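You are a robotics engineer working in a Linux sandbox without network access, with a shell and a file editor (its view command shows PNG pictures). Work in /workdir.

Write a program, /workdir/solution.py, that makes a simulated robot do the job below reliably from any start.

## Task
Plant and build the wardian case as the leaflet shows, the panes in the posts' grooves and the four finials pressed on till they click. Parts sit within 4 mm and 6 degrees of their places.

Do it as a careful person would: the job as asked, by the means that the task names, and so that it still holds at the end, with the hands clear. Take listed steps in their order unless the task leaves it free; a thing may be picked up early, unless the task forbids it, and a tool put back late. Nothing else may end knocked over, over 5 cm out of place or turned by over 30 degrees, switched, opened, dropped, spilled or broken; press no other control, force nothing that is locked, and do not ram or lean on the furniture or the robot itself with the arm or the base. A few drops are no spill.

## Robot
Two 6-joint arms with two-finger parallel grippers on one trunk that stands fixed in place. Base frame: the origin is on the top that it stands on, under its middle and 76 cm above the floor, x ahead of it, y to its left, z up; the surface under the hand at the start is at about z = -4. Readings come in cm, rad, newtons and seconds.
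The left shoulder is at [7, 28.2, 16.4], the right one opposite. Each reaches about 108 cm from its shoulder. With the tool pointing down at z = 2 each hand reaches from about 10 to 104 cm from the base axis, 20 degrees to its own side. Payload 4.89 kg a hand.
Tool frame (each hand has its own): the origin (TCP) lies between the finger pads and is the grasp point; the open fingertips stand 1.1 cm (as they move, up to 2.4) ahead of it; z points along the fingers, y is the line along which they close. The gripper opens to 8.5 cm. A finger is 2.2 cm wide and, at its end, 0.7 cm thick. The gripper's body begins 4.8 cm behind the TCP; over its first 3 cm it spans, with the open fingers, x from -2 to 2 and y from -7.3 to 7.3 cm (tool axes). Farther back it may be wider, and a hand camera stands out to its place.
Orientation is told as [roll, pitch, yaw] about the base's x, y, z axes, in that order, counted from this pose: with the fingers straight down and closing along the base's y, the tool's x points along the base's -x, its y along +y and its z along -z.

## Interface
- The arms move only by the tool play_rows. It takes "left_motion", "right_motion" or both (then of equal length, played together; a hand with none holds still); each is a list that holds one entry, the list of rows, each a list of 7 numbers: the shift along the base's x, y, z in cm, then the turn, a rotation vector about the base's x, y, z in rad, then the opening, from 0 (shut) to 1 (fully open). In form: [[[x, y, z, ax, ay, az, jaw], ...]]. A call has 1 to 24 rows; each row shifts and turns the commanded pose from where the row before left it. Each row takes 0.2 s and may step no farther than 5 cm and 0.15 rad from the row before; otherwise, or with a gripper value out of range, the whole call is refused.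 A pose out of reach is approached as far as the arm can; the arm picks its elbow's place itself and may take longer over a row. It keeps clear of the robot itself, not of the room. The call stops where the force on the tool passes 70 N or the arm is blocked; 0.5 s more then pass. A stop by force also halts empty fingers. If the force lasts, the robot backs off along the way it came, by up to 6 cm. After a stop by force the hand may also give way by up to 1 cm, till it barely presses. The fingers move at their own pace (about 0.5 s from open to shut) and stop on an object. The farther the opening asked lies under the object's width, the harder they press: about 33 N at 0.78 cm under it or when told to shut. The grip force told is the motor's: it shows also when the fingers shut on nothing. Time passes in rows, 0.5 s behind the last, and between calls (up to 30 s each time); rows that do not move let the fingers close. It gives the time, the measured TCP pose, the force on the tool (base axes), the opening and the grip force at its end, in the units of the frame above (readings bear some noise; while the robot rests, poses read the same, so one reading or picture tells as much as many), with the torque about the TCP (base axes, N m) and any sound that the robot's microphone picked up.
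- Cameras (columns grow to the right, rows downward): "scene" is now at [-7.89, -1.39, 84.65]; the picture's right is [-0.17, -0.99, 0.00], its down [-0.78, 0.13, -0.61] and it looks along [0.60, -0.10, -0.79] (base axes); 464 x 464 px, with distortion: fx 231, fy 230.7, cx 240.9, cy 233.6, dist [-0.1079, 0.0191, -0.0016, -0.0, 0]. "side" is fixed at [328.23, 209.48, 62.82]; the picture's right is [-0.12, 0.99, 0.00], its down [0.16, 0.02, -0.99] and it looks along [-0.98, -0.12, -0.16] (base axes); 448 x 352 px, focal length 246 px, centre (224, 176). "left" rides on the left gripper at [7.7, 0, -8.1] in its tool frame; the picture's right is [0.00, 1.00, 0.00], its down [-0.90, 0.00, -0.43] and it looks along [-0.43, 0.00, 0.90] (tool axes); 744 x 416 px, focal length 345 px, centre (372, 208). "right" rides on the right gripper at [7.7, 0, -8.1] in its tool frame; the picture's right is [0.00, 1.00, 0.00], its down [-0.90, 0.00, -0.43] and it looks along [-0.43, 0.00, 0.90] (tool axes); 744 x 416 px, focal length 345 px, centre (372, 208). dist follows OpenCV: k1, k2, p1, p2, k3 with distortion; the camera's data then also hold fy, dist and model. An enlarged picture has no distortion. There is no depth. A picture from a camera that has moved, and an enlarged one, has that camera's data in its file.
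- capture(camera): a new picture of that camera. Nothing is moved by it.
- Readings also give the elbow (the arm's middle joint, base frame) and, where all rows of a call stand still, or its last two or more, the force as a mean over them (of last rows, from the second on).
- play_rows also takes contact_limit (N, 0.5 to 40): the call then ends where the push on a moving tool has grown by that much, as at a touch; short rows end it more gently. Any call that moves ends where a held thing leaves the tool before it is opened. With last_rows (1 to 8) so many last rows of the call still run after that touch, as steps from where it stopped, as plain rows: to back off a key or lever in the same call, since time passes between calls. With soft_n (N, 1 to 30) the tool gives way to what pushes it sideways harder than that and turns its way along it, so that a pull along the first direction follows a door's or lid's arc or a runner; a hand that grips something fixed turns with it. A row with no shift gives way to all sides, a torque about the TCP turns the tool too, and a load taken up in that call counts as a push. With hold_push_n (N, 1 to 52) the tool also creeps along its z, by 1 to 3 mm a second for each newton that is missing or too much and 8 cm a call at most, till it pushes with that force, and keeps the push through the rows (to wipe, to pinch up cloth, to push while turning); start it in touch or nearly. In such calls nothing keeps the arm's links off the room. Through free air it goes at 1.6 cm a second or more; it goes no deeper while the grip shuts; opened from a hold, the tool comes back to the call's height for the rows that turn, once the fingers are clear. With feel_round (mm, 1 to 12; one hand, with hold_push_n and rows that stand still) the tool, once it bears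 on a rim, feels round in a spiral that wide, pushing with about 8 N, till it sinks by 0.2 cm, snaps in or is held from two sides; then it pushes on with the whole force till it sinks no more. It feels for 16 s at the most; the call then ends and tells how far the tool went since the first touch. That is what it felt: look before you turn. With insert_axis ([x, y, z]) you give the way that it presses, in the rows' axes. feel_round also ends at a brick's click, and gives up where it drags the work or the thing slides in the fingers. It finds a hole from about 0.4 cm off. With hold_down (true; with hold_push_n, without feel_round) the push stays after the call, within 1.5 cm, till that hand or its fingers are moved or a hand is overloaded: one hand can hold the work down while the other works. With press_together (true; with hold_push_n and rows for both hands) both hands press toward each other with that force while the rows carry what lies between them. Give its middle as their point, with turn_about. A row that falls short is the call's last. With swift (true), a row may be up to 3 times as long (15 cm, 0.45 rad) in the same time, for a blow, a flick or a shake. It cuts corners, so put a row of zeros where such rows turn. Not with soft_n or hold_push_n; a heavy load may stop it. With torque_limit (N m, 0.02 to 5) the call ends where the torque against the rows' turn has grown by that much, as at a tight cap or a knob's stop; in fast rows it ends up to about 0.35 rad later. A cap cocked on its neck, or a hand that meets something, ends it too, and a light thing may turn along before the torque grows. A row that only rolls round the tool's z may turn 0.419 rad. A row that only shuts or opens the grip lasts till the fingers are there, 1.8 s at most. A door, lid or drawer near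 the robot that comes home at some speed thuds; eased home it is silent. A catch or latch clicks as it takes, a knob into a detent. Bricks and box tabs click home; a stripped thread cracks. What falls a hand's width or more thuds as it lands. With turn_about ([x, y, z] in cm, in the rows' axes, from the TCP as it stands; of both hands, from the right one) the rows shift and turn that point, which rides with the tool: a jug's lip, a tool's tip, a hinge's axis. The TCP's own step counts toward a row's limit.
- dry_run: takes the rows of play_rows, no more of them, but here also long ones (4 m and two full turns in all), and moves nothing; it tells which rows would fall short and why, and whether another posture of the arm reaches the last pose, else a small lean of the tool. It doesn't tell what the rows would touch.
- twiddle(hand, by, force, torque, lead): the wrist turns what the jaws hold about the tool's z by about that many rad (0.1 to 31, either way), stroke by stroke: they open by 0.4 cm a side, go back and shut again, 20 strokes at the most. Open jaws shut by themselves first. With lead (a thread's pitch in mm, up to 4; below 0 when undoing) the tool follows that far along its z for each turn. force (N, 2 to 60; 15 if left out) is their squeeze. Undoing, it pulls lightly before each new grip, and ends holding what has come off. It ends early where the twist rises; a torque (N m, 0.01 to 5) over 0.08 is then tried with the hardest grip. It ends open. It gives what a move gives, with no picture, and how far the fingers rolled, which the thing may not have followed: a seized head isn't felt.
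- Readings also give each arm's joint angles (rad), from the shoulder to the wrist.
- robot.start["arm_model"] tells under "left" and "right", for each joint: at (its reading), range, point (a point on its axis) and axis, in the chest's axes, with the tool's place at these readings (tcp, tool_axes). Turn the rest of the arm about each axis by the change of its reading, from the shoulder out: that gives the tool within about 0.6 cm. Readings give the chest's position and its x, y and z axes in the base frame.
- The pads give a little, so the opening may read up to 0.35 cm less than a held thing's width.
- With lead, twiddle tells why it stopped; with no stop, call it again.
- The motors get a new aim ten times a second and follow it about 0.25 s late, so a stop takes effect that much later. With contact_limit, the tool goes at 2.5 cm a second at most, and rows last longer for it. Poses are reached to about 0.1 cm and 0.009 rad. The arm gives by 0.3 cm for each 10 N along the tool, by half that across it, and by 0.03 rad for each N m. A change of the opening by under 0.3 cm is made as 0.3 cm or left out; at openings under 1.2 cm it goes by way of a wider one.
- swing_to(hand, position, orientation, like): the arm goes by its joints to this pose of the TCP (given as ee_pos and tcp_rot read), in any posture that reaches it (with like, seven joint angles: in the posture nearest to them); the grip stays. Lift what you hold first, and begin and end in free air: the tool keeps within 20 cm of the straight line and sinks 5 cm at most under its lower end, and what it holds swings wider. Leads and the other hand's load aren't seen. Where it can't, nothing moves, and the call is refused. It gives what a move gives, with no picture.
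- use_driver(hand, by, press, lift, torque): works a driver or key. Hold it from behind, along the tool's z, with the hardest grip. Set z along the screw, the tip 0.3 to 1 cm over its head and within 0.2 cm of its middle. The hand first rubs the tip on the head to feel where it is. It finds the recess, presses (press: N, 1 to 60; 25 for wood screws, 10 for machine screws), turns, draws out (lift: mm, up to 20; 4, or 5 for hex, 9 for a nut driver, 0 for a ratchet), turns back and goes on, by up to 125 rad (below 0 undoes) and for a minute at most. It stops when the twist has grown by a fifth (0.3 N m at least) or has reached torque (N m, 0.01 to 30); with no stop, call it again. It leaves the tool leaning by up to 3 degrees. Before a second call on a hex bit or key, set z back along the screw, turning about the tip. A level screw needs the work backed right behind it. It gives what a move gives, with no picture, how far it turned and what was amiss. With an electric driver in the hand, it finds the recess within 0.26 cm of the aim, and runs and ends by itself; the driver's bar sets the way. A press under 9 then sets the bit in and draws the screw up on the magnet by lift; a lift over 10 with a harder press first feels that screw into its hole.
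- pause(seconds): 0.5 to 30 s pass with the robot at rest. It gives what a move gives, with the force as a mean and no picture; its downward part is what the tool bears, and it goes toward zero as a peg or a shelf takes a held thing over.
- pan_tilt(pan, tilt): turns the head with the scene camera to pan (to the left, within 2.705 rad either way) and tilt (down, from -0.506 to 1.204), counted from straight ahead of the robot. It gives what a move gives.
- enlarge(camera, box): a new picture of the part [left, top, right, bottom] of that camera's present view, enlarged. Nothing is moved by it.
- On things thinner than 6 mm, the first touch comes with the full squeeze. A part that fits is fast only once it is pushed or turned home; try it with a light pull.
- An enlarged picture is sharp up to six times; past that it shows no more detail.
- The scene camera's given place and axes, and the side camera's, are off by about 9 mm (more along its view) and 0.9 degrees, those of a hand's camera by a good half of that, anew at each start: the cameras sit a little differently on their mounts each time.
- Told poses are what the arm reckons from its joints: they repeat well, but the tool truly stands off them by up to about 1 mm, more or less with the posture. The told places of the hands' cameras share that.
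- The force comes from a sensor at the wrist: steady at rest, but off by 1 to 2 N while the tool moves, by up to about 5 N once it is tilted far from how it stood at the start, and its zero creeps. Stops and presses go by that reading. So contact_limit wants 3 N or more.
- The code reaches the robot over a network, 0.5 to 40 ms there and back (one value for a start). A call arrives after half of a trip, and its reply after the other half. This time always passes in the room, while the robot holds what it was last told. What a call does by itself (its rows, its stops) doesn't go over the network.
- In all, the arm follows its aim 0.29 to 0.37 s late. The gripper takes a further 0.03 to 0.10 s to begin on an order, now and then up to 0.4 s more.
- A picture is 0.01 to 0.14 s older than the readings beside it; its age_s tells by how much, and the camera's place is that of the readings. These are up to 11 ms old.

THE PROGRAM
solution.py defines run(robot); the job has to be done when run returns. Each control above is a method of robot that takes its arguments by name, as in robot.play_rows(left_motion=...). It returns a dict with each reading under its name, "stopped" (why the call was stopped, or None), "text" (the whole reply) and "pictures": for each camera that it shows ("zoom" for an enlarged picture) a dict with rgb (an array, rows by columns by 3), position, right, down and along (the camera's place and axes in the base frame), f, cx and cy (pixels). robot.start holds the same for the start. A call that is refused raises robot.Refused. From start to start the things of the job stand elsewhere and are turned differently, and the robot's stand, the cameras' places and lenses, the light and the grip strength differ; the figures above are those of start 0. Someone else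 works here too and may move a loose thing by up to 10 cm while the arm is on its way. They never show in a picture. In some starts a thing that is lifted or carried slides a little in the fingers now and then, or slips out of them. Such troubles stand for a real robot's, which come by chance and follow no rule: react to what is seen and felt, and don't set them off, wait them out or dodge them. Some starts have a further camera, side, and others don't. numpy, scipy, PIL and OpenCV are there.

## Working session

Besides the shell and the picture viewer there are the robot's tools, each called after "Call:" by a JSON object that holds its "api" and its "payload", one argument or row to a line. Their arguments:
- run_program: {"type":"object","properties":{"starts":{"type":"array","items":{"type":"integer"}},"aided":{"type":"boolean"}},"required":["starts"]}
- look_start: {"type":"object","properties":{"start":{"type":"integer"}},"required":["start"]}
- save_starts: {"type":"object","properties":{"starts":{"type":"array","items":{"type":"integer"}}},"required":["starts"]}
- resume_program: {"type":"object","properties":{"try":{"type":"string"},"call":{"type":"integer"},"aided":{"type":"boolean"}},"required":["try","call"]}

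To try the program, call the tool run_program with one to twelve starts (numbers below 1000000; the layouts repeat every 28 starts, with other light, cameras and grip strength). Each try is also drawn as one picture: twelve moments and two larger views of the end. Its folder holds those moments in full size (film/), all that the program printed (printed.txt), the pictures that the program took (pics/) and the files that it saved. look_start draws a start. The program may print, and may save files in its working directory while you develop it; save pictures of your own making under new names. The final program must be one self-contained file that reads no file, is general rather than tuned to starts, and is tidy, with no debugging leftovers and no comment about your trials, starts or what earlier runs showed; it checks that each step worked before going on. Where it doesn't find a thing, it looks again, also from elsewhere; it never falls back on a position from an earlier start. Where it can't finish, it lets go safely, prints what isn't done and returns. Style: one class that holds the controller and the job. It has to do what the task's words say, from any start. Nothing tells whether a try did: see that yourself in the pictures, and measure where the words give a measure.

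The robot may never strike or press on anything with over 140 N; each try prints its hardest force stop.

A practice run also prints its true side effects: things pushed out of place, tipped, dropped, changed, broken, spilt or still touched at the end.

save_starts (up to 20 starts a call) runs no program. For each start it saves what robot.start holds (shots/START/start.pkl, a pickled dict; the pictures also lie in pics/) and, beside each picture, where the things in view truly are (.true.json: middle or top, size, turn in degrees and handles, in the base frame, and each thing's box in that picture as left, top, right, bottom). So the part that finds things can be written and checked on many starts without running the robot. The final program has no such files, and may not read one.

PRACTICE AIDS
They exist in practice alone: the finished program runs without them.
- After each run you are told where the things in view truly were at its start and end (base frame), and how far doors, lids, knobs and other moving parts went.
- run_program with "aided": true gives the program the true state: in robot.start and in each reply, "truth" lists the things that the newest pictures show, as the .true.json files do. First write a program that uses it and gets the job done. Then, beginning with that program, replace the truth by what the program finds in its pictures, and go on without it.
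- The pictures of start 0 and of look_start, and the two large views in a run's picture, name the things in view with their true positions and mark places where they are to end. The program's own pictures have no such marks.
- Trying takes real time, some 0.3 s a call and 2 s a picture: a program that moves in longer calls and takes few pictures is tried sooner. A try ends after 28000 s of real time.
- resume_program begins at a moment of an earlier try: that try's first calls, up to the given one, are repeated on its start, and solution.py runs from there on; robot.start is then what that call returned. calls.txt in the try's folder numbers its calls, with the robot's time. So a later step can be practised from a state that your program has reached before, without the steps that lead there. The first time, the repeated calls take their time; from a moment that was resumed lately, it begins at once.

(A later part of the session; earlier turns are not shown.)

```bash
cd /workdir && ls -la src dev && wc -l src/*.py
```

```text
dev:
total 104
drwxr-xr-x 2 agent agent  4096 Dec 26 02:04 .
drwxr-xr-x 9 agent agent  4096 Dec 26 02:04 ..
-rw-r--r-- 1 agent agent  1602 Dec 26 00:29 base.py
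-rw-r--r-- 1 agent agent  1897 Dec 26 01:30 base2.py
-rw-r--r-- 1 agent agent  1406 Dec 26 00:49 base3.py
-rw-r--r-- 1 agent agent  2163 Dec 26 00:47 cal1.py
-rw-r--r-- 1 agent agent  2147 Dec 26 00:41 kin.py
-rw-r--r-- 1 agent agent 61240 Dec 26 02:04 main.py
-rw-r--r-- 1 agent agent   518 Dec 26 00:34 mont.py
-rw-r--r-- 1 agent agent   604 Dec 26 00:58 show.py
-rw-r--r-- 1 agent agent   753 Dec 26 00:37 util.py
-rw-r--r-- 1 agent agent  3622 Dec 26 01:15 vis.py

src:
total 88
drwxr-xr-x 2 agent agent  4096 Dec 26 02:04 .
drwxr-xr-x 9 agent agent  4096 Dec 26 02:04 ..
-rw-r--r-- 1 agent agent 11170 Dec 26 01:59 a_geom.py
-rw-r--r-- 1 agent agent  8980 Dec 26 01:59 b_vis.py
-rwxr-xr-x 1 agent agent   241 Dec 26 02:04 build.sh
-rw-r--r-- 1 agent agent 29701 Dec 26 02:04 c_ctl.py
-rw-r--r-- 1 agent agent 11389 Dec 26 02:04 d_job.py
-rw-r--r-- 1 agent agent  3902 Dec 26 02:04 hooks.py
-rw-r--r-- 1 agent agent   111 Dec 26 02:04 x_survey.py
  246 src/a_geom.py
  171 src/b_vis.py
  538 src/c_ctl.py
  238 src/d_job.py
   53 src/hooks.py
    3 src/x_survey.py
 1249 total
```

```bash
cd /workdir && cat src/a_geom.py
```

```text
"""Plants and builds the wardian case as its leaflet shows.

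The left arm does all the work.  The plinth is found first and serves to calibrate the hand camera
and the scene camera.  Each part is then found by its colour and outline, taken with a grasp that
is planned against everything near it, measured in the fingers, lowered by touch and checked in its
seat.  Lengths are in cm, angles in rad, and poses are 4 x 4 matrices in the base frame unless
they are said to be in the kit frame (origin at the middle of the plinth's top, y toward its plate).
"""
import functools
import itertools
import math
from types import SimpleNamespace as Record

import cv2
import numpy as np
from scipy.optimize import least_squares
from scipy.spatial.transform import Rotation

X, Y, Z = np.eye(3)
inv, norm = np.linalg.inv, np.linalg.norm


class Trouble(Exception):
    """A step did not work out."""


# ---------------------------------------------------------------- geometry

def pose(place=(0, 0, 0), turn=(0, 0, 0)):
    T = np.eye(4)
    T[:3, :3] = cv2.Rodrigues(np.array(turn, float))[0]
    T[:3, 3] = place
    return T


def pose_along(place, z, x):
    """The pose with this z axis whose x axis lies as near to x as it can."""
    y = np.cross(z, x)
    y /= norm(y)
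    T = pose(place)
    T[:3, :3] = np.c_[np.cross(y, z), y, z]
    return T


def raised(T, height):
    return pose(height * Z) @ T


def moved(T, points):
    """Points under one pose, or under each of a stack of poses."""
    shift = T[..., None, :3, 3] if T.ndim == 3 else T[:3, 3]
    return np.asarray(points) @ np.swapaxes(T[..., :3, :3], -1, -2) + shift


def nudged(T, frame, steps):
    """T after each of the steps (shift and turn), which are told in the given frame."""
    D = np.tile(np.eye(4), (len(steps), 1, 1))
    D[:, :3, :3] = Rotation.from_rotvec(steps[:, 3:]).as_matrix()
    D[:, :3, 3] = steps[:, :3]
    return frame @ D @ (inv(frame) @ T)


def step_between(A, B):
    """The shift and the turn, in base axes, that lead from A to B."""
    return np.r_[B[:3, 3] - A[:3, 3], Rotation.from_matrix(B[:3, :3] @ A[:3, :3].T).as_rotvec()]


def heading(angle):
    return np.array([math.cos(angle), math.sin(angle), 0.0])


def around(count, span=2 * math.pi):
    return np.arange(count) * span / count


def ramp(value, low, high):
    return np.clip((value - low) / (high - low), 0, 1)


def box(x, y, z):
    """A box as its lowest and highest corner; a single number stands for that much either way."""
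    return np.sort([(-v, v) if np.isscalar(v) else v for v in (x, y, z)], axis=1).T.astype(float)


def corners(bounds):
    return np.array(list(itertools.product(*bounds.T)))


def skin(bounds, spacing):
    """Points all over a box's faces."""
    lines = [np.linspace(a, b, math.ceil((b - a) / spacing) + 1) for a, b in bounds.T]
    points = np.array(list(itertools.product(*lines)))
    return points[((points == bounds[0]) | (points == bounds[1])).any(1)]


def turned(*profile):
    """The corners of a convex turned piece, from (height, radius) pairs."""
    return np.array([r * heading(a) + h * Z for h, r in profile for a in around(24)])


def bar(a, b, half):
    return moved(pose_along(a, np.subtract(b, a) / math.dist(a, b), Z),
                 corners(box(half, half, (0, math.dist(a, b)))))


def solids(placed):
    """(pose, box) pairs packed for the distance and line-of-sight tests."""
    return Record(axes=np.array([T[:3, :3] for T, _ in placed]),
                  middle=np.array([moved(T, b.mean(0)) for T, b in placed]),
                  half=np.array([(b[1] - b[0]) / 2 for _, b in placed]))


def gaps(points, boxes):
    """The signed distance of each point (columns) from each box (rows)."""
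    beyond = np.abs((points - boxes.middle[:, None]) @ boxes.axes) - boxes.half[:, None]
    return norm(np.maximum(beyond, 0), axis=2) + np.minimum(beyond.max(2), 0)


def hidden(points, eye, boxes, balls):
    """Which points a box or a ball (x, y, z, radius) hides from the eye."""
    way = eye - points
    start = (points - boxes.middle[:, None]) @ boxes.axes
    slope = way @ boxes.axes + 1e-9
    half = np.maximum(boxes.half[:, None] - 0.1, 0.02) * np.sign(slope)
    enter, leave = ((-half - start) / slope).max(2), ((half - start) / slope).min(2)
    behind_box = (enter < leave) & (leave > 0) & (leave < 1)
    offset = balls[:, None, :3] - points
    along = np.clip((offset * way).sum(2) / (way * way).sum(1), 0, 1)
    behind_ball = norm(offset - along[..., None] * way, axis=2) < balls[:, 3:]
    return behind_box.any(0) | behind_ball.any(0)


# ---------------------------------------------------------------- the hand

def fingertip(width):
    """How far the fingertips stand ahead of the TCP at this opening."""
    return 2.4 - 5.715 + math.sqrt(5.715 ** 2 - (width / 2 - 0.6) ** 2)


@functools.lru_cache(maxsize=64)
def hand_shape(width):
    """The hand in its tool frame: boxes, and balls on them that include a safety margin."""
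    tip, pad = fingertip(width), width / 2
    fingers, body = [], [box(2, 4.1, (-10.4, -4.8)), box(2.9, 2.9, (-14, -10.3)),
                         box((-5.4, -3), 2, (-12, -8.2)), box((3, 7), 1, (-12.6, -10.4)),
                         box((6.8, 9.9), 3, (-11.4, -8.2))]
    for side in (1, -1):
        fingers += [box(1.1, (side * pad, side * (pad + 0.7)), (tip - 3.8, tip)),
                    box(1.1, (side * (pad + 0.7), side * (pad + 1.4)), (tip - 3.8, tip - 0.5))]
        body += [box(1.4, (side * (pad + 0.6), side * (3.7 + 0.3 * width)), (-3.2, -1.3)),
                 box(1.6, (side * (pad + 0.6), side * (4.9 + 0.25 * width)), (-4.8, -3.2)),
                 box(1.9, (side * 4.1, side * (6.2 + 0.16 * width)), (-9.2, -4.8))]
    balls = [(*p, 0) for b in fingers for p in skin(b, 0.75)]
    balls += [(*p, 0.5) for b in body for p in skin(b, 1.6)]
    return Record(boxes=fingers + body, balls=np.array(balls))


# ---------------------------------------------------------------- the kit

def kind(pieces, boxes, width, spins, radius=None, entry=0.0, clear=False):
    """A kind of part, with its origin at the middle of its foot and z up when it stands.

    pieces: convex coloured pieces that make its outline; boxes: the room that it takes;
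    width: between the fingers; spins: how many turns about z leave it the same (24: round);
    radius: the height of its axis when it lies; entry: how far over its seat it first meets it.
    """
    return Record(pieces=pieces, boxes=boxes, width=width, spins=spins, radius=radius, entry=entry,
                  clear=clear, middle=np.vstack([p for p, _ in pieces]).mean(0) * Z,
                  corners=np.vstack([corners(b) for b in boxes]))


def pot(colour):
    return kind([(turned((0, 1.25), (2.3, 1.45)), colour), (turned((2.3, 1.54), (3.4, 1.54)), colour)],
                [box(1.54, 1.54, (0, 3.4)), box(1.3, 1.3, (3.4, 6.9))], 3.08, 24, 1.54, 1.0)


def pane(half):
    edging = [box(half, 0.15, (0, 0.3)), box(half, 0.15, (8.1, 8.4)),
              box((-half, 0.3 - half), 0.15, (0, 8.4)), box((half - 0.3, half), 0.15, (0, 8.4))]
    return kind([(corners(b), 'copper') for b in edging], [box(half, 0.15, (0, 8.4))], 0.29, 2,
                entry=8.5, clear=True)


def top_frame():
    rails = [b for s in (1, -1) for b in (box(7.6, (s * 3.7, s * 5.6), (0, 0.8)),
                                          box((s * 5.7, s * 7.6), 5.6, (0, 0.8)))]
    return kind([(corners(b), 'teal') for b in rails], rails, 1.89, 2, entry=1.8)


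def roof():
    teal = [bar((-2, 0, 4.3), (2, 0, 4.3), 0.15)]
    for s in (1, -1):
        teal += [corners(box(5.2, (s * 3.4, s * 4.2), (0.7, 1.0))),
                 corners(box((s * 5.4, s * 6.2), 3.2, (0.7, 1.0)))]
        teal += [bar((s * 5.5, t * 3.5, 1.1), (s * 2, 0, 4.3), 0.15) for t in (1, -1)]
    knob = turned((4.9, 0.65), (5.2, 0.9), (6.1, 0.9), (6.4, 0.65))
    return kind([(p, 'teal') for p in teal] + [(knob, 'brass')],
                [box(6.2, 4.2, (0, 2.2)), box(4.3, 2.3, (2.2, 4.4)), box(0.9, 0.9, (4.4, 6.4))],
                1.8, 2, entry=3.4, clear=True)


KINDS = {
    'red pot': pot('red'), 'green pot': pot('green'), 'yellow pot': pot('yellow'),
    'post': kind([(corners(box(0.95, 0.95, (1.4, 9.9))), 'teal'), (corners(box(0.6, 0.6, (0, 1.4))), 'teal'),
                  (turned((9.9, 0.38), (11.5, 0.38), (11.7, 0.3)), 'brass')],
                 [box(0.95, 0.95, (1.4, 9.9)), box(0.4, 0.4, (0, 11.7))], 1.89, 4, 0.95, 1.4),
    'long pane': pane(6.0), 'short pane': pane(4.0), 'frame': top_frame(), 'roof': roof(),
    'finial': kind([(turned((0, 0.75), (1.3, 0.75), (1.6, 0.42)), 'brass'),
                    (turned((1.6, 0.42), (2.0, 0.56), (2.35, 0.42), (2.7, 0.1)), 'brass')],
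                   [box(0.75, 0.75, (0, 1.5)), box(0.5, 0.5, (1.5, 2.7))], 1.48, 24, 0.75, 0.9),
    'pin': kind([(turned((0, 0.38), (0.8, 0.38), (1.0, 0.3)), 'brass')], [box(0.4, 0.4, (0, 1))], 0.76, 24),
    'plinth': kind([(corners(box(8.2, 6.2, (0, 0))), 'shade')], [box(8.2, 6.2, (-2.4, 0))], 0, 2),
}
POTS = ('red pot', 'green pot', 'yellow pot')

# In the kit frame: the levels, the corners of the case, and what is fixed to the board.
BOARD, TABLE = -2.4, -3.6
CORNERS = [(6.6, -4.6), (6.6, 4.6), (-6.6, -4.6), (-6.6, 4.6)]
WELLS = [(3.6, 0), (0, 0), (-3.6, 0)]
STORES = {'post': [(15.9 + 6.2 * i, 5.8, BOARD) for i in range(4)],
          'long pane': [(31.8, y, BOARD) for y in (-10.5, -2.5)],
          'short pane': [(17.8, y, BOARD) for y in (-10.5, -2.5)],
          'frame': [(0, -15.8, -1.2)]}
TOPS = [box(80, 80, (-10, TABLE)), box(39, (-22, 10), (TABLE, BOARD)), box(8.2, 6.2, (BOARD, 0))]
FIXTURES = (TOPS + [box((s * 6.2, s * 9), (t * 4.2, t * 7), (BOARD, -1.4)) for s in (1, -1) for t in (1, -1)]
            + [box((x - 1.1, x + 1.1), (y - 1.1, y + 1.1), (z, -1)) for x, y, z in STORES['post']]
            + [box((x - half, x + half), (y - 0.6, y + 0.6), (z, -1.2))
               for name, half in (('long pane', 6.6), ('short pane', 4.6)) for x, y, z in STORES[name]]
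            + [box((x - 0.5, x + 0.5), (-22, -9.6), (BOARD, -1.2)) for x in (3.3, -3.3)])
PLINTH_RIMS = ([corners(box(8.2, 6.2, (0, 0)))]
               + [corners(box(0.64, 0.64, (0, 0))) + (x, y, 0) for x, y in CORNERS]
               + [turned((0, 1.42)) + (x, y, 0) for x, y in WELLS])
KINDS['plinth'].pieces = [(rim, 'shade') for rim in PLINTH_RIMS]

# The leaflet's steps in their order, with each part's seats in the kit frame.  Seen from the
# plate, the red plant stands on the left, the green one in the middle, the yellow one on the right.
STEPS = ([(name, [pose((x, y, -1))]) for name, (x, y) in zip(POTS, WELLS)]
         + [('post', [pose((x, y, -1.4)) for x, y in CORNERS]),
            ('long pane', [pose((0, y, 0)) for y in (-4.6, 4.6)]),
            ('short pane', [pose((x, 0, 0), Z * math.pi / 2) for x in (6.6, -6.6)]),
            ('frame', [pose((0, 0, 8.5))]),
            ('finial', [pose((x, y, 9.4)) for x, y in CORNERS]),
            ('roof', [pose((0, 0, 8.6))])])

# The robot's own stand, and the room beyond the right edge of the work.
SURROUNDINGS = [box((-60, 16), 90, (-20, 0)), box((20, 130), (-90, -38), (-10, 70))]
```

```bash
cd /workdir && cat src/b_vis.py
```

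```text
# ---------------------------------------------------------------- pictures

def log_chroma(rgb):
    """log(R/G), log(G/B) and log brightness; the first two hardly change in shadow."""
    light = np.log(cv2.GaussianBlur(rgb.astype(np.float32), (0, 0), 1.0) + 10)
    return np.dstack([light[..., 0] - light[..., 1], light[..., 1] - light[..., 2], light.mean(2)])


# How much a pixel looks like each material, from its chroma less that of the board.
COLOURS = {
    'teal': lambda a, b: ramp(0.5 * b - a, 0.08, 0.22) * ramp(b, 0.35, 0.15),
    'brass': lambda a, b: ramp(b, 0.17, 0.42) * ramp(a, -0.35, -0.2),
    'copper': lambda a, b: ramp(a + b, 0.2, 0.5) * ramp(a, 0.05, 0.2),
    'red': lambda a, b: ramp(a - 0.6 * np.maximum(b, 0), 0.22, 0.45),
    'green': lambda a, b: ramp(b - a, 0.35, 0.6) * ramp(-a, 0.15, 0.3) * ramp(b, -0.05, 0.15),
    'yellow': lambda a, b: ramp(b - 2 * np.maximum(a, 0), 0.15, 0.45) * ramp(a, -0.35, -0.2),
}


def likeness(view, colour, blur=0.0):
    """The picture as a map of one material ('shade': as log brightness), blurred by some pixels."""
    key = colour, round(blur)
    if key not in view.maps:
        a, b, shade = np.moveaxis(view.chroma, 2, 0)
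        plain = np.float32(3 * shade if colour == 'shade' else COLOURS[colour](a, b))
        view.maps[key] = cv2.GaussianBlur(plain, (0, 0), key[1]) if key[1] else plain
    return view.maps[key]


def project(view, points):
    local = (points - view.pose[:3, 3]) @ view.pose[:3, :3]
    return view.f * local[..., :2] / np.maximum(local[..., 2:], 0.5) + view.centre


def on_level(view, pixel, z):
    ray = view.pose[:3, :3] @ np.r_[(pixel - view.centre) / view.f, 1]
    return view.pose[:3, 3] + ray * (z - view.pose[2, 3]) / ray[2]


def sample(image, pixels):
    """The image's values at a 2-d array of places."""
    return cv2.remap(image, np.float32(pixels), None, cv2.INTER_LINEAR, borderMode=cv2.BORDER_REPLICATE)


def outline(view, shape, T, blockers, spacing):
    """The part's outline where it shows: points in its own frame, inward normals and colours."""
    scale = view.f / norm(moved(T, shape.middle) - view.pose[:3, 3])
    hulls, found = [], []
    for points, colour in shape.pieces:
        flat = project(view, moved(T, points))
        order = cv2.convexHull(np.float32(flat), returnPoints=False)[:, 0]
        points, flat = points[order], flat[order]
        edge = np.roll(flat, -1, 0) - flat
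        length = norm(edge, axis=1) + 1e-9
        inward = edge[:, ::-1] * (-1, 1) / length[:, None]
        hulls.append((inward, (inward * flat).sum(1)))
        ends = np.cumsum(length)
        at = np.arange(0.5, ends[-1] / (spacing * scale)) * spacing * scale
        i = np.minimum(np.searchsorted(ends, at), len(ends) - 1)
        share = ((ends[i] - at) / length[i])[:, None]
        found.append((share * points[i] + (1 - share) * np.roll(points, -1, 0)[i], inward[i], [colour] * len(i)))
    points, normals, colours = (np.concatenate(column) for column in zip(*found))
    placed = moved(T, points)
    pixels = project(view, placed)
    keep = (pixels > 4).all(1) & (pixels < np.subtract(view.rgb.shape[1::-1], 5)).all(1)
    keep &= ~hidden(placed, view.pose[:3, 3], blockers, view.balls)
    if shape.pieces[0][1] != 'shade':
        outside = pixels - normals * (1 + 0.08 * scale)
        for inward, offsets in hulls:
            keep &= (outside @ inward.T < offsets).any(1)
    return Record(view=view, scale=scale, points=points[keep], normals=normals[keep], colours=colours[keep])


def contrast(line, pixels, depth):
    """How much more like its material the picture is just inside than just outside these pixels."""
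    depth = max(depth * line.scale, 1.5)
    result = np.zeros(pixels.shape[:2])
    for colour in set(line.colours):
        mine = line.colours == colour
        field = likeness(line.view, colour, 0.5 * depth)
        rise = (sample(field, pixels[:, mine] + depth * line.normals[mine])
                - sample(field, pixels[:, mine] - depth * line.normals[mine]))
        result[:, mine] = np.minimum(np.abs(rise), 0.5) * 2 if colour == 'shade' else rise
    return result


def find_edges(line, T, radius):
    """For each outline point the nearest good edge in the picture: its place and its worth."""
    reach = max(radius * line.scale, 2.5)
    steps = np.linspace(-1.2, 1.2, 31) * reach
    pixels = project(line.view, moved(T, line.points)) + steps[:, None, None] * line.normals
    sideways = line.normals[:, ::-1] * (-1, 1) * max(1.0, 0.03 * line.scale)
    gradient = norm(sum(sample(line.view.soft, pixels + k * sideways + line.normals)
                        - sample(line.view.soft, pixels + k * sideways - line.normals) for k in (-1, 0, 1)), axis=2)
    worth = contrast(line, pixels, 0.07)[1:-1]
    before, here, after = gradient[:-2], gradient[1:-1], gradient[2:]
    score = (np.sqrt(here) * np.maximum(worth, 0) * ((here >= before) & (here > after))
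             * np.exp(-(steps[1:-1, None] / reach) ** 2))
    best = score.argmax(0), np.arange(len(line.points))
    curve = np.minimum(before[best] - 2 * here[best] + after[best], -1e-6)
    fine = np.clip(0.5 * (before[best] - after[best]) / curve, -0.5, 0.5) * (steps[1] - steps[0])
    line.edges = pixels[1:-1][best] + fine[:, None] * line.normals
    line.worth = ramp(worth[best], 0.1, 0.3) * (score[best] > 0)
    return line


def misses(lines, poses):
    """How far, in cm, each outline point lies from its edge under each pose."""
    return np.hstack([((project(k.view, moved(poses, k.points)) - k.edges) * k.normals).sum(2) / k.scale
                      for k in lines])


def fit(views, blockers, shape, guesses, reach, slack, frame=None):
    """The pose near one of the guesses in which the shape's outline matches the pictures best.

    reach (how far to search) and slack (how far it is likely to be off) are shifts and turns in
    the frame, by default level axes through the part's middle.  support is the matched share.
    """
    def lines_at(T, spacing):
        lines = [outline(v, shape, T, b, spacing) for v, b in zip(views, blockers)]
        return [k for k in lines if len(k.points)]

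    def scores(lines, poses, depth):
        total = sum(contrast(k, project(k.view, moved(poses, k.points)), depth).sum(1) for k in lines)
        return total / (sum(len(k.points) for k in lines) + 5)

    reach, slack, chance = np.array(reach), np.array(slack), np.random.default_rng(0)
    size = norm(shape.corners - shape.middle, axis=1).max()
    count = int(np.clip(np.prod(1 + reach * np.repeat((1, size), 3) / 0.14), 60, 2500))
    rough = []
    for guess in guesses:
        axes = pose(moved(guess, shape.middle)) if frame is None else frame
        lines = lines_at(guess, 0.15 + 0.05 * size)
        if lines:
            steps = chance.uniform(-1, 1, (count, 6)) * reach
            for depth, spread in ((0.3, 0.15), (0.2, 0.06)):
                steps = steps[np.argsort(-scores(lines, nudged(guess, axes, steps), depth))[:10]].repeat(20, 0)
                steps += chance.normal(size=steps.shape) * reach * spread
            score = scores(lines, nudged(guess, axes, steps), 0.12)
            rough.append((score.max(), guess, axes, steps[score.argmax()]))
    best = Record(support=0.0, pose=guesses[0], lines=[])
    for _, guess, axes, step in sorted(rough, key=lambda r: -r[0])[:4]:
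        for radius in (0.3, 0.2, 0.12, 0.12):
            T = nudged(guess, axes, step[None])[0]
            lines = [find_edges(k, T, radius) for k in lines_at(T, 0.12)]
            if not lines:
                break
            worth = np.hstack([k.worth for k in lines])
            for _ in range(4):
                miss = misses(lines, nudged(guess, axes, step + 1e-4 * np.eye(7, 6, -1)))
                slope, miss = (miss[1:] - miss[0]) / 1e-4, miss[0]
                weighted = slope * worth / (1 + (3 * miss / radius) ** 2) / 0.08 ** 2
                step = step - np.linalg.solve(weighted @ slope.T + np.diag(slack ** -2.0),
                                              weighted @ miss + step / slack ** 2)
        else:
            support = (worth * ramp(np.abs(miss), 0.12, 0.05)).sum() / (len(worth) + 10)
            if support > best.support:
                best = Record(support=support, pose=nudged(guess, axes, step[None])[0], lines=lines)
    return best


def blobs(view, colour, explained, smallest):
    """The middles of the patches of a colour, of at least so many pixels, outside the explained hulls."""
    mask = np.uint8(likeness(view, colour) > 0.5)
    for hull in explained:
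        cv2.fillConvexPoly(mask, cv2.convexHull(np.int32(np.clip(project(view, hull), -4000, 4000))), 0)
    count, labels = cv2.connectedComponents(cv2.dilate(mask, np.ones((5, 5), np.uint8)))
    patches = [np.argwhere((labels == i) & (mask > 0))[:, ::-1] for i in range(1, count)]
    return [(p.min(0) + p.max(0)) / 2 for p in sorted(patches, key=len, reverse=True)[:6] if len(p) >= smallest]
```

```bash
cd /workdir && sed -n 1,290p src/c_ctl.py
```

```text
def spot_plinth(view):
    """Likely poses of the plinth: dark oblongs of its size with light wood all round."""
    cell, origin = 0.4, np.array([10.0, -45.0])
    grid = np.dstack([*np.meshgrid(np.arange(250), np.arange(225)), np.zeros((225, 250))]) * cell
    a, _, shade = np.moveaxis(sample(view.chroma, project(view, grid + (*origin, -1))), 2, 0)
    u, v = np.meshgrid(*[np.arange(-36, 37) * cell] * 2)
    peaks = []
    for yaw in around(18, math.pi) - math.pi / 2:
        out = np.maximum(np.abs(u * math.cos(yaw) + v * math.sin(yaw)) - 8.2,
                         np.abs(v * math.cos(yaw) - u * math.sin(yaw)) - 6.2)
        inner, ring = np.float32(out < -0.4), np.float32((out > 0.8) & (out < 3))
        inner, ring = inner / inner.sum(), ring / ring.sum()
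        level = cv2.filter2D(shade, -1, inner)
        spread = np.sqrt(np.maximum(cv2.filter2D(shade ** 2, -1, inner) - level ** 2, 0))
        score = (np.minimum(cv2.filter2D(shade, -1, ring) - level, 1.2) - spread
                 + 3 * np.minimum(cv2.filter2D(a, -1, inner - ring), 0.1))
        for _ in range(3):
            row, column = np.unravel_index(score.argmax(), score.shape)
            peaks.append((score.max(), pose((*(origin + (column * cell, row * cell)), -0.4), Z * yaw)))
            cv2.circle(score, (int(column), int(row)), 20, -9, -1)
    poses = []
    for _, T in sorted(peaks, key=lambda peak: -peak[0]):
        if all(norm(T[:3, 3] - other[:3, 3]) > 8 for other in poses):
            poses.append(T)
    return poses[:3]


# ---------------------------------------------------------------- grasps

def upright(T):
    return T[2, 2] > 0.9


def lowest(shape, T):
    return min(moved(T, points)[:, 2].min() for points, _ in shape.pieces)


def lying(shape, place, angle):
    """The part on its side with its middle over the place and its top toward the angle."""
    return pose_along(place + shape.radius * Z - heading(angle) * shape.middle[2], heading(angle), Z)


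def grasps(part):
    """Ways to take the part, the handiest first: the tool's pose, the width held, and a cost."""
    shape, T, ways = part.shape, part.pose, []

    def add(pad, depth, toward, leans, width=shape.width, cost=0.0):
        """Pads at a point and fingertips deeper by depth; the hand leans along a level direction."""
        for lean, side in itertools.product(np.radians(leans), (1, -1)):
            z = -Z * math.cos(lean) - toward * math.sin(lean)
            deep = depth(lean) if callable(depth) else depth
            tool = pose_along(pad + z * (deep - fingertip(width)), z, side * toward)
            ways.append(Record(tool=tool, width=width, cost=cost + 0.5 * abs(lean) + 0.1 * side * toward[0]))

    def over_ground(lean):
        return min(0.8, (shape.radius - 0.13 - 1.1 * abs(math.sin(lean))) / math.cos(lean))

    x, y, axis = T[:3, 0], T[:3, 1], T[:3, 2]
    wide = (0, 10, -10, 20, -20, 28, -28, 35, -35, 42, -42)
    if not upright(T):
        toward = axis * (1, 1, 0) / norm(axis[:2])
        if part.name == 'finial':
            add(moved(T, 1.0 * Z), over_ground, toward, (20, 10), cost=-0.3)
            add(moved(T, 0.7 * Z), over_ground, toward, (30,), cost=-0.2)
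            add(moved(T, 0.7 * Z), over_ground, toward, (0, -20))
            add(moved(T, 1.35 * Z), over_ground, np.cross(Z, toward), (0, 15, -15, 28, -28), 2.7, 0.4)
        elif part.name == 'post':
            add(moved(T, 6.6 * Z), over_ground, toward, (35, 25, 15, 0, -20))
        else:
            add(moved(T, 2.8 * Z), over_ground, toward, (45, 35, 55), cost=-0.4)
            add(moved(T, 2.8 * Z), over_ground, toward, (20, 0, -20))
    elif part.name == 'post':
        for toward in (x, y):
            add(moved(T, 6.8 * Z), 0.9, toward, wide)
    elif 'pane' in part.name:
        for along in (0, 2.2, -2.2):
            add(moved(T, (along, 0, 6.6)), 1.2, x, wide, cost=0.08 * abs(along))
    elif part.name == 'frame':
        for rail in (4.65, -4.65):
            add(moved(T, (0, rail, 0)), 0.3, x, (0,), cost=-0.02 * moved(T, rail * Y)[1])
    else:
        height = {'roof': 4.95, 'finial': 0.4}.get(part.name, 1.6)
        for angle in around(12, math.pi):
            add(moved(T, height * Z), 0.0, moved(T, heading(angle)) - T[:3, 3], (0,))
            if part.name in POTS:
                add(moved(T, 2.7 * Z), 0.8, heading(angle), (20, -20), cost=0.3)
    return sorted(ways, key=lambda way: way.cost)


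# ---------------------------------------------------------------- the robot and its job

class CaseBuilder:
    HOVER = 7.5      # how far over a grasp the hand stops to look
    TIGHT = 0.15     # the least room that a plan must leave round the hand
    ROOMY = 0.9      # room beyond which more is no better
    SEEN = 0.45      # the share of an outline that has to match

    def __init__(self, robot):
        self.robot, self.reply = robot, robot.start
        chest = pose(robot.start['chest position'])
        chest[:3, :3] = np.transpose(robot.start['chest axes'])
        self.arms = {side: self.read_arm(robot.start['arm_model'][side], chest) for side in ('left', 'right')}
        self.lenses = {name: self.read_picture(robot.start['pictures'][name]) for name in ('left', 'scene')}
        self.lenses['left'].pose = inv(self.tool()) @ self.lenses['left'].pose
        self.mount_error = {name: np.eye(4) for name in self.lenses}
        self.board_colour = {name: np.zeros(3, np.float32) for name in self.lenses}
        self.opening = 8.5
        self.sounds = ''
        self.kit = pose((60, 0, -0.4))
        self.parts = []
        self.held = self.grasp = None      # the part in the fingers, and its pose in the tool frame

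    # ------------------------------------------------------------ the arm's model

    @staticmethod
    def read_arm(model, chest):
        used = [i for i, axis in enumerate(model['axis']) if any(axis)]
        axes = np.array(model['axis'])[used] @ chest[:3, :3].T
        tool = pose(model['tcp'])
        tool[:3, :3] = Rotation.from_matrix(np.transpose(model['tool_axes'])).as_matrix()
        return Record(used=used, at=np.array(model['at'])[used], range=np.array(model['range'])[used],
                      points=moved(chest, np.array(model['point'])[used]),
                      axes=axes / norm(axes, axis=1)[:, None], tool=chest @ tool)

    def tool(self, side='left'):
        T = pose(self.reply[side + '_ee_pos'])
        T[:3, :3] = Rotation.from_euler('xyz', self.reply[side + '_tcp_rot']).as_matrix() * (-1, 1, -1)
        return T

    def joints(self):
        return np.array(self.reply['left_joint angles'])[self.arms['left'].used]

    def forward(self, joints, side='left'):
        """The tool's pose at these joint angles, a point on each joint's axis, and the axes."""
        arm, T, points, axes = self.arms[side], np.eye(4), [], []
        for point, axis, angle in zip(arm.points, arm.axes, joints - arm.at):
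            points.append(moved(T, point))
            axes.append(T[:3, :3] @ axis)
            joint = pose(turn=axis * angle)
            joint[:3, 3] = point - joint[:3, :3] @ point
            T = T @ joint
        return T @ arm.tool, np.array(points), np.array(axes)

    def inverse(self, goal):
        """The left arm's joints for a pose, elbow up and well within their ranges; else None."""
        joints, arm = np.array([0.5, 0.3, 1.7, 2.0, math.pi / 2, 0.0]), self.arms['left']
        for _ in range(25):
            T, points, axes = self.forward(joints)
            miss = np.r_[goal[:3, 3] - T[:3, 3], 30 * (goal[:3, 2] - T[:3, 2])]
            if np.abs(miss).max() < 0.02:
                break
            slope = np.c_[np.cross(axes, T[:3, 3] - points), 30 * np.cross(axes, T[:3, 2])][:5]
            change = np.linalg.solve(slope @ slope.T + 0.5 * np.eye(5), slope @ miss)
            joints[:5] += change * min(1, 0.4 / np.abs(change).max())
        else:
            return None
        joints[5] = math.atan2(np.cross(T[:3, 0], goal[:3, 0]) @ axes[5], T[:3, 0] @ goal[:3, 0])
        low, high = arm.range[:, 0] + 0.15, arm.range[:, 1] - 0.15
        low[2], low[4], high[4] = 0.35, 0.4, math.pi - 0.4
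        return joints if ((joints > low) & (joints < high)).all() else None

    def arm_balls(self, T, joints):
        """Balls that cover the wrist and the forearm."""
        points = self.forward(joints)[1]
        wrist = moved(T, np.outer(np.arange(14, 27, 3), -Z))
        links = np.vstack([np.linspace(wrist[-1], points[4], 3), np.linspace(points[4], points[3], 3),
                           np.linspace(points[3], points[2], 6)])
        return np.vstack([np.c_[wrist, [4.1] * len(wrist)], np.c_[links, [6.0] * len(links)]])

    # ------------------------------------------------------------ what is in the way

    def obstacles(self, but=None, opaque=False, more=()):
        """Everything known, as (pose, box) pairs."""
        parts = [p for p in (*self.parts, *more)
                 if p is not but and p is not self.held and not (opaque and p.shape.clear)]
        return ([(self.kit, b) for b in FIXTURES] + [(p.pose, b) for p in parts for b in p.shape.boxes]
                + [(np.eye(4), b) for b in SURROUNDINGS] + [(self.tool('right'), box((-6, 10.5), 8, (-32, 3)))])

    def room(self, T, joints, opening, boxes, floor=-99.0, load=None):
        """The least gap between the arm, with its load, and the boxes; the floor may be nearly touched."""
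        balls = hand_shape(round(opening, 1)).balls
        if load is not None:
            balls = np.vstack([balls, np.c_[load, np.zeros(len(load))]])
        balls = np.vstack([np.c_[moved(T, balls[:, :3]), balls[:, 3]], self.arm_balls(T, joints)])
        tops = boxes.middle[:, 2] + (np.abs(boxes.axes[:, 2]) * boxes.half).sum(1)
        least = (gaps(balls[:, :3], boxes) - balls[:, 3]).min(1)
        return np.where((tops < floor + 0.25) & (least > -0.05), np.maximum(least, self.ROOMY), least).min()

    def ease(self, tool, opening, boxes, floor, rise):
        """The room left on a way straight down to the tool pose; negative if it is out of reach."""
        joints = self.inverse(tool)
        least = -9.0 if joints is None else self.room(tool, joints, opening, boxes, floor)
        if least < self.TIGHT:
            return least
        if self.inverse(raised(tool, rise)) is None:
            return -9.0
        return min(self.ROOMY, least, *(self.room(raised(tool, h), joints, opening, boxes, floor) for h in (2, 5)))

    def plan_put(self, part, grasp, goals, boxes, spin=True):
        """The best of the goal poses, in any of the part's like turns, for a part held in this way."""
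        shape, ways, best = part.shape, [], None
        for rank, goal in enumerate(goals):
            for angle in around(shape.spins if spin and upright(goal) else 1):
                seat = goal @ pose(turn=Z * angle)
                tool = seat @ inv(grasp)
                backward = max(0.0, -tool[0, 2]) + max(0.0, tool[1, 2])
                ways.append((0.1 * rank + 0.05 * (1 + tool[0, 0]) + 0.3 * backward, seat, tool))
        for cost, seat, tool in sorted(ways, key=lambda way: way[0]):
            if best and self.ROOMY - cost <= best.worth:
                break
            if tool[2, 2] < 0.05:
                room = self.ease(tool, shape.width + 1.3, boxes, lowest(shape, seat), shape.entry + 5)
                if room >= self.TIGHT and (not best or room - cost > best.worth):
                    best = Record(seat=seat, worth=room - cost)
        return best

    def plan(self, part, goals, boxes=None):
        """The best grasp from which the part can be brought to one of the goals, or None."""
        boxes = boxes or solids(self.obstacles(but=part))
        floor, best = lowest(part.shape, part.pose), None
        for way in grasps(part):
            if best and self.ROOMY - way.cost <= best.worth + 0.1:
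                break
            for margin, cost in ((1.7, 0.0), (0.9, 0.3)):
                room = self.ease(way.tool, way.width + margin, boxes, floor, self.HOVER)
                if room < self.TIGHT or (best and room - cost - way.cost <= best.worth):
                    continue
                put = self.plan_put(part, inv(way.tool) @ part.pose, goals, boxes) if goals else Record(worth=9)
                if not put:
                    break
                worth = min(room - cost, put.worth + 0.3) - way.cost
                if not best or worth > best.worth:
                    best = Record(tool=way.tool, width=way.width, opening=way.width + margin, worth=worth)
        return best

    # ------------------------------------------------------------ moving

    def play(self, steps, side='left', **options):
        """Plays rows of shifts and turns; tells whether a touch ended them."""
        jaw = self.opening / 8.5 if side == 'left' else 1.0
        rows = [[*map(float, step), float(np.clip(jaw, 0, 1))] for step in steps]
        for first in range(0, len(rows), 24):
            self.reply = self.robot.play_rows(**{side + '_motion': [rows[first:first + 24]]}, **options)
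            self.sounds += str(self.reply.get('heard', ''))
            stopped = self.reply['stopped']
            if self.held and self.reply['left_grip_width'] < 0.5 * self.held.shape.width and not self.opening:
                raise Trouble(f'the {self.held.name} slipped from the fingers')
            if stopped and 'as much as was asked' not in stopped:
                raise Trouble(stopped)
            if stopped:
                return True
        return False

    def set_jaws(self, opening):
        self.opening = opening
        self.play(np.zeros((2, 6)))
        return self.reply['left_grip_width']

    def straight(self, goal, stride=2.0, **options):
        step = step_between(self.tool(), goal)
        count = max(1, math.ceil(norm(step[:3]) / stride), math.ceil(norm(step[3:]) / 0.1))
        return self.play([step / count] * count, **options)

    def settle(self, goal, point=(0, 0, 2.4)):
        """Corrects the pose until a point of the tool frame is where the goal has it."""
        for _ in range(3):
            if norm(moved(self.tool(), point) - moved(goal, point)) < 0.05:
                break
            self.straight(goal)

    def lower(self, depth, limit, slow=1.0):
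        """Goes down until it touches, slowly over the first and the last stretch."""
        ends = min(depth / 2, slow)
        quick = math.ceil((depth - 2 * ends) / 0.35)
        drops = [ends / math.ceil(ends / 0.1)] * math.ceil(ends / 0.1)
        drops = drops + [(depth - 2 * ends) / max(quick, 1)] * quick + drops
        return self.play([(0, 0, -drop, 0, 0, 0) for drop in drops], contact_limit=limit)

    def joint_path(self, stations, side='left'):
        path = [stations[0]]
        for a, b in zip(stations, stations[1:]):
            way = step_between(self.forward(a, side)[0], self.forward(b, side)[0])
            count = math.ceil(max(np.abs(b - a).max() / 0.1, norm(way[:3]) / 3, 1))
            path += list(np.linspace(a, b, count + 1)[1:])
        return path, [self.forward(joints, side)[0] for joints in path]

    def follow(self, poses, side='left'):
        """Follows a path of the arm's model, and makes up on the way for its offset at the start."""
```

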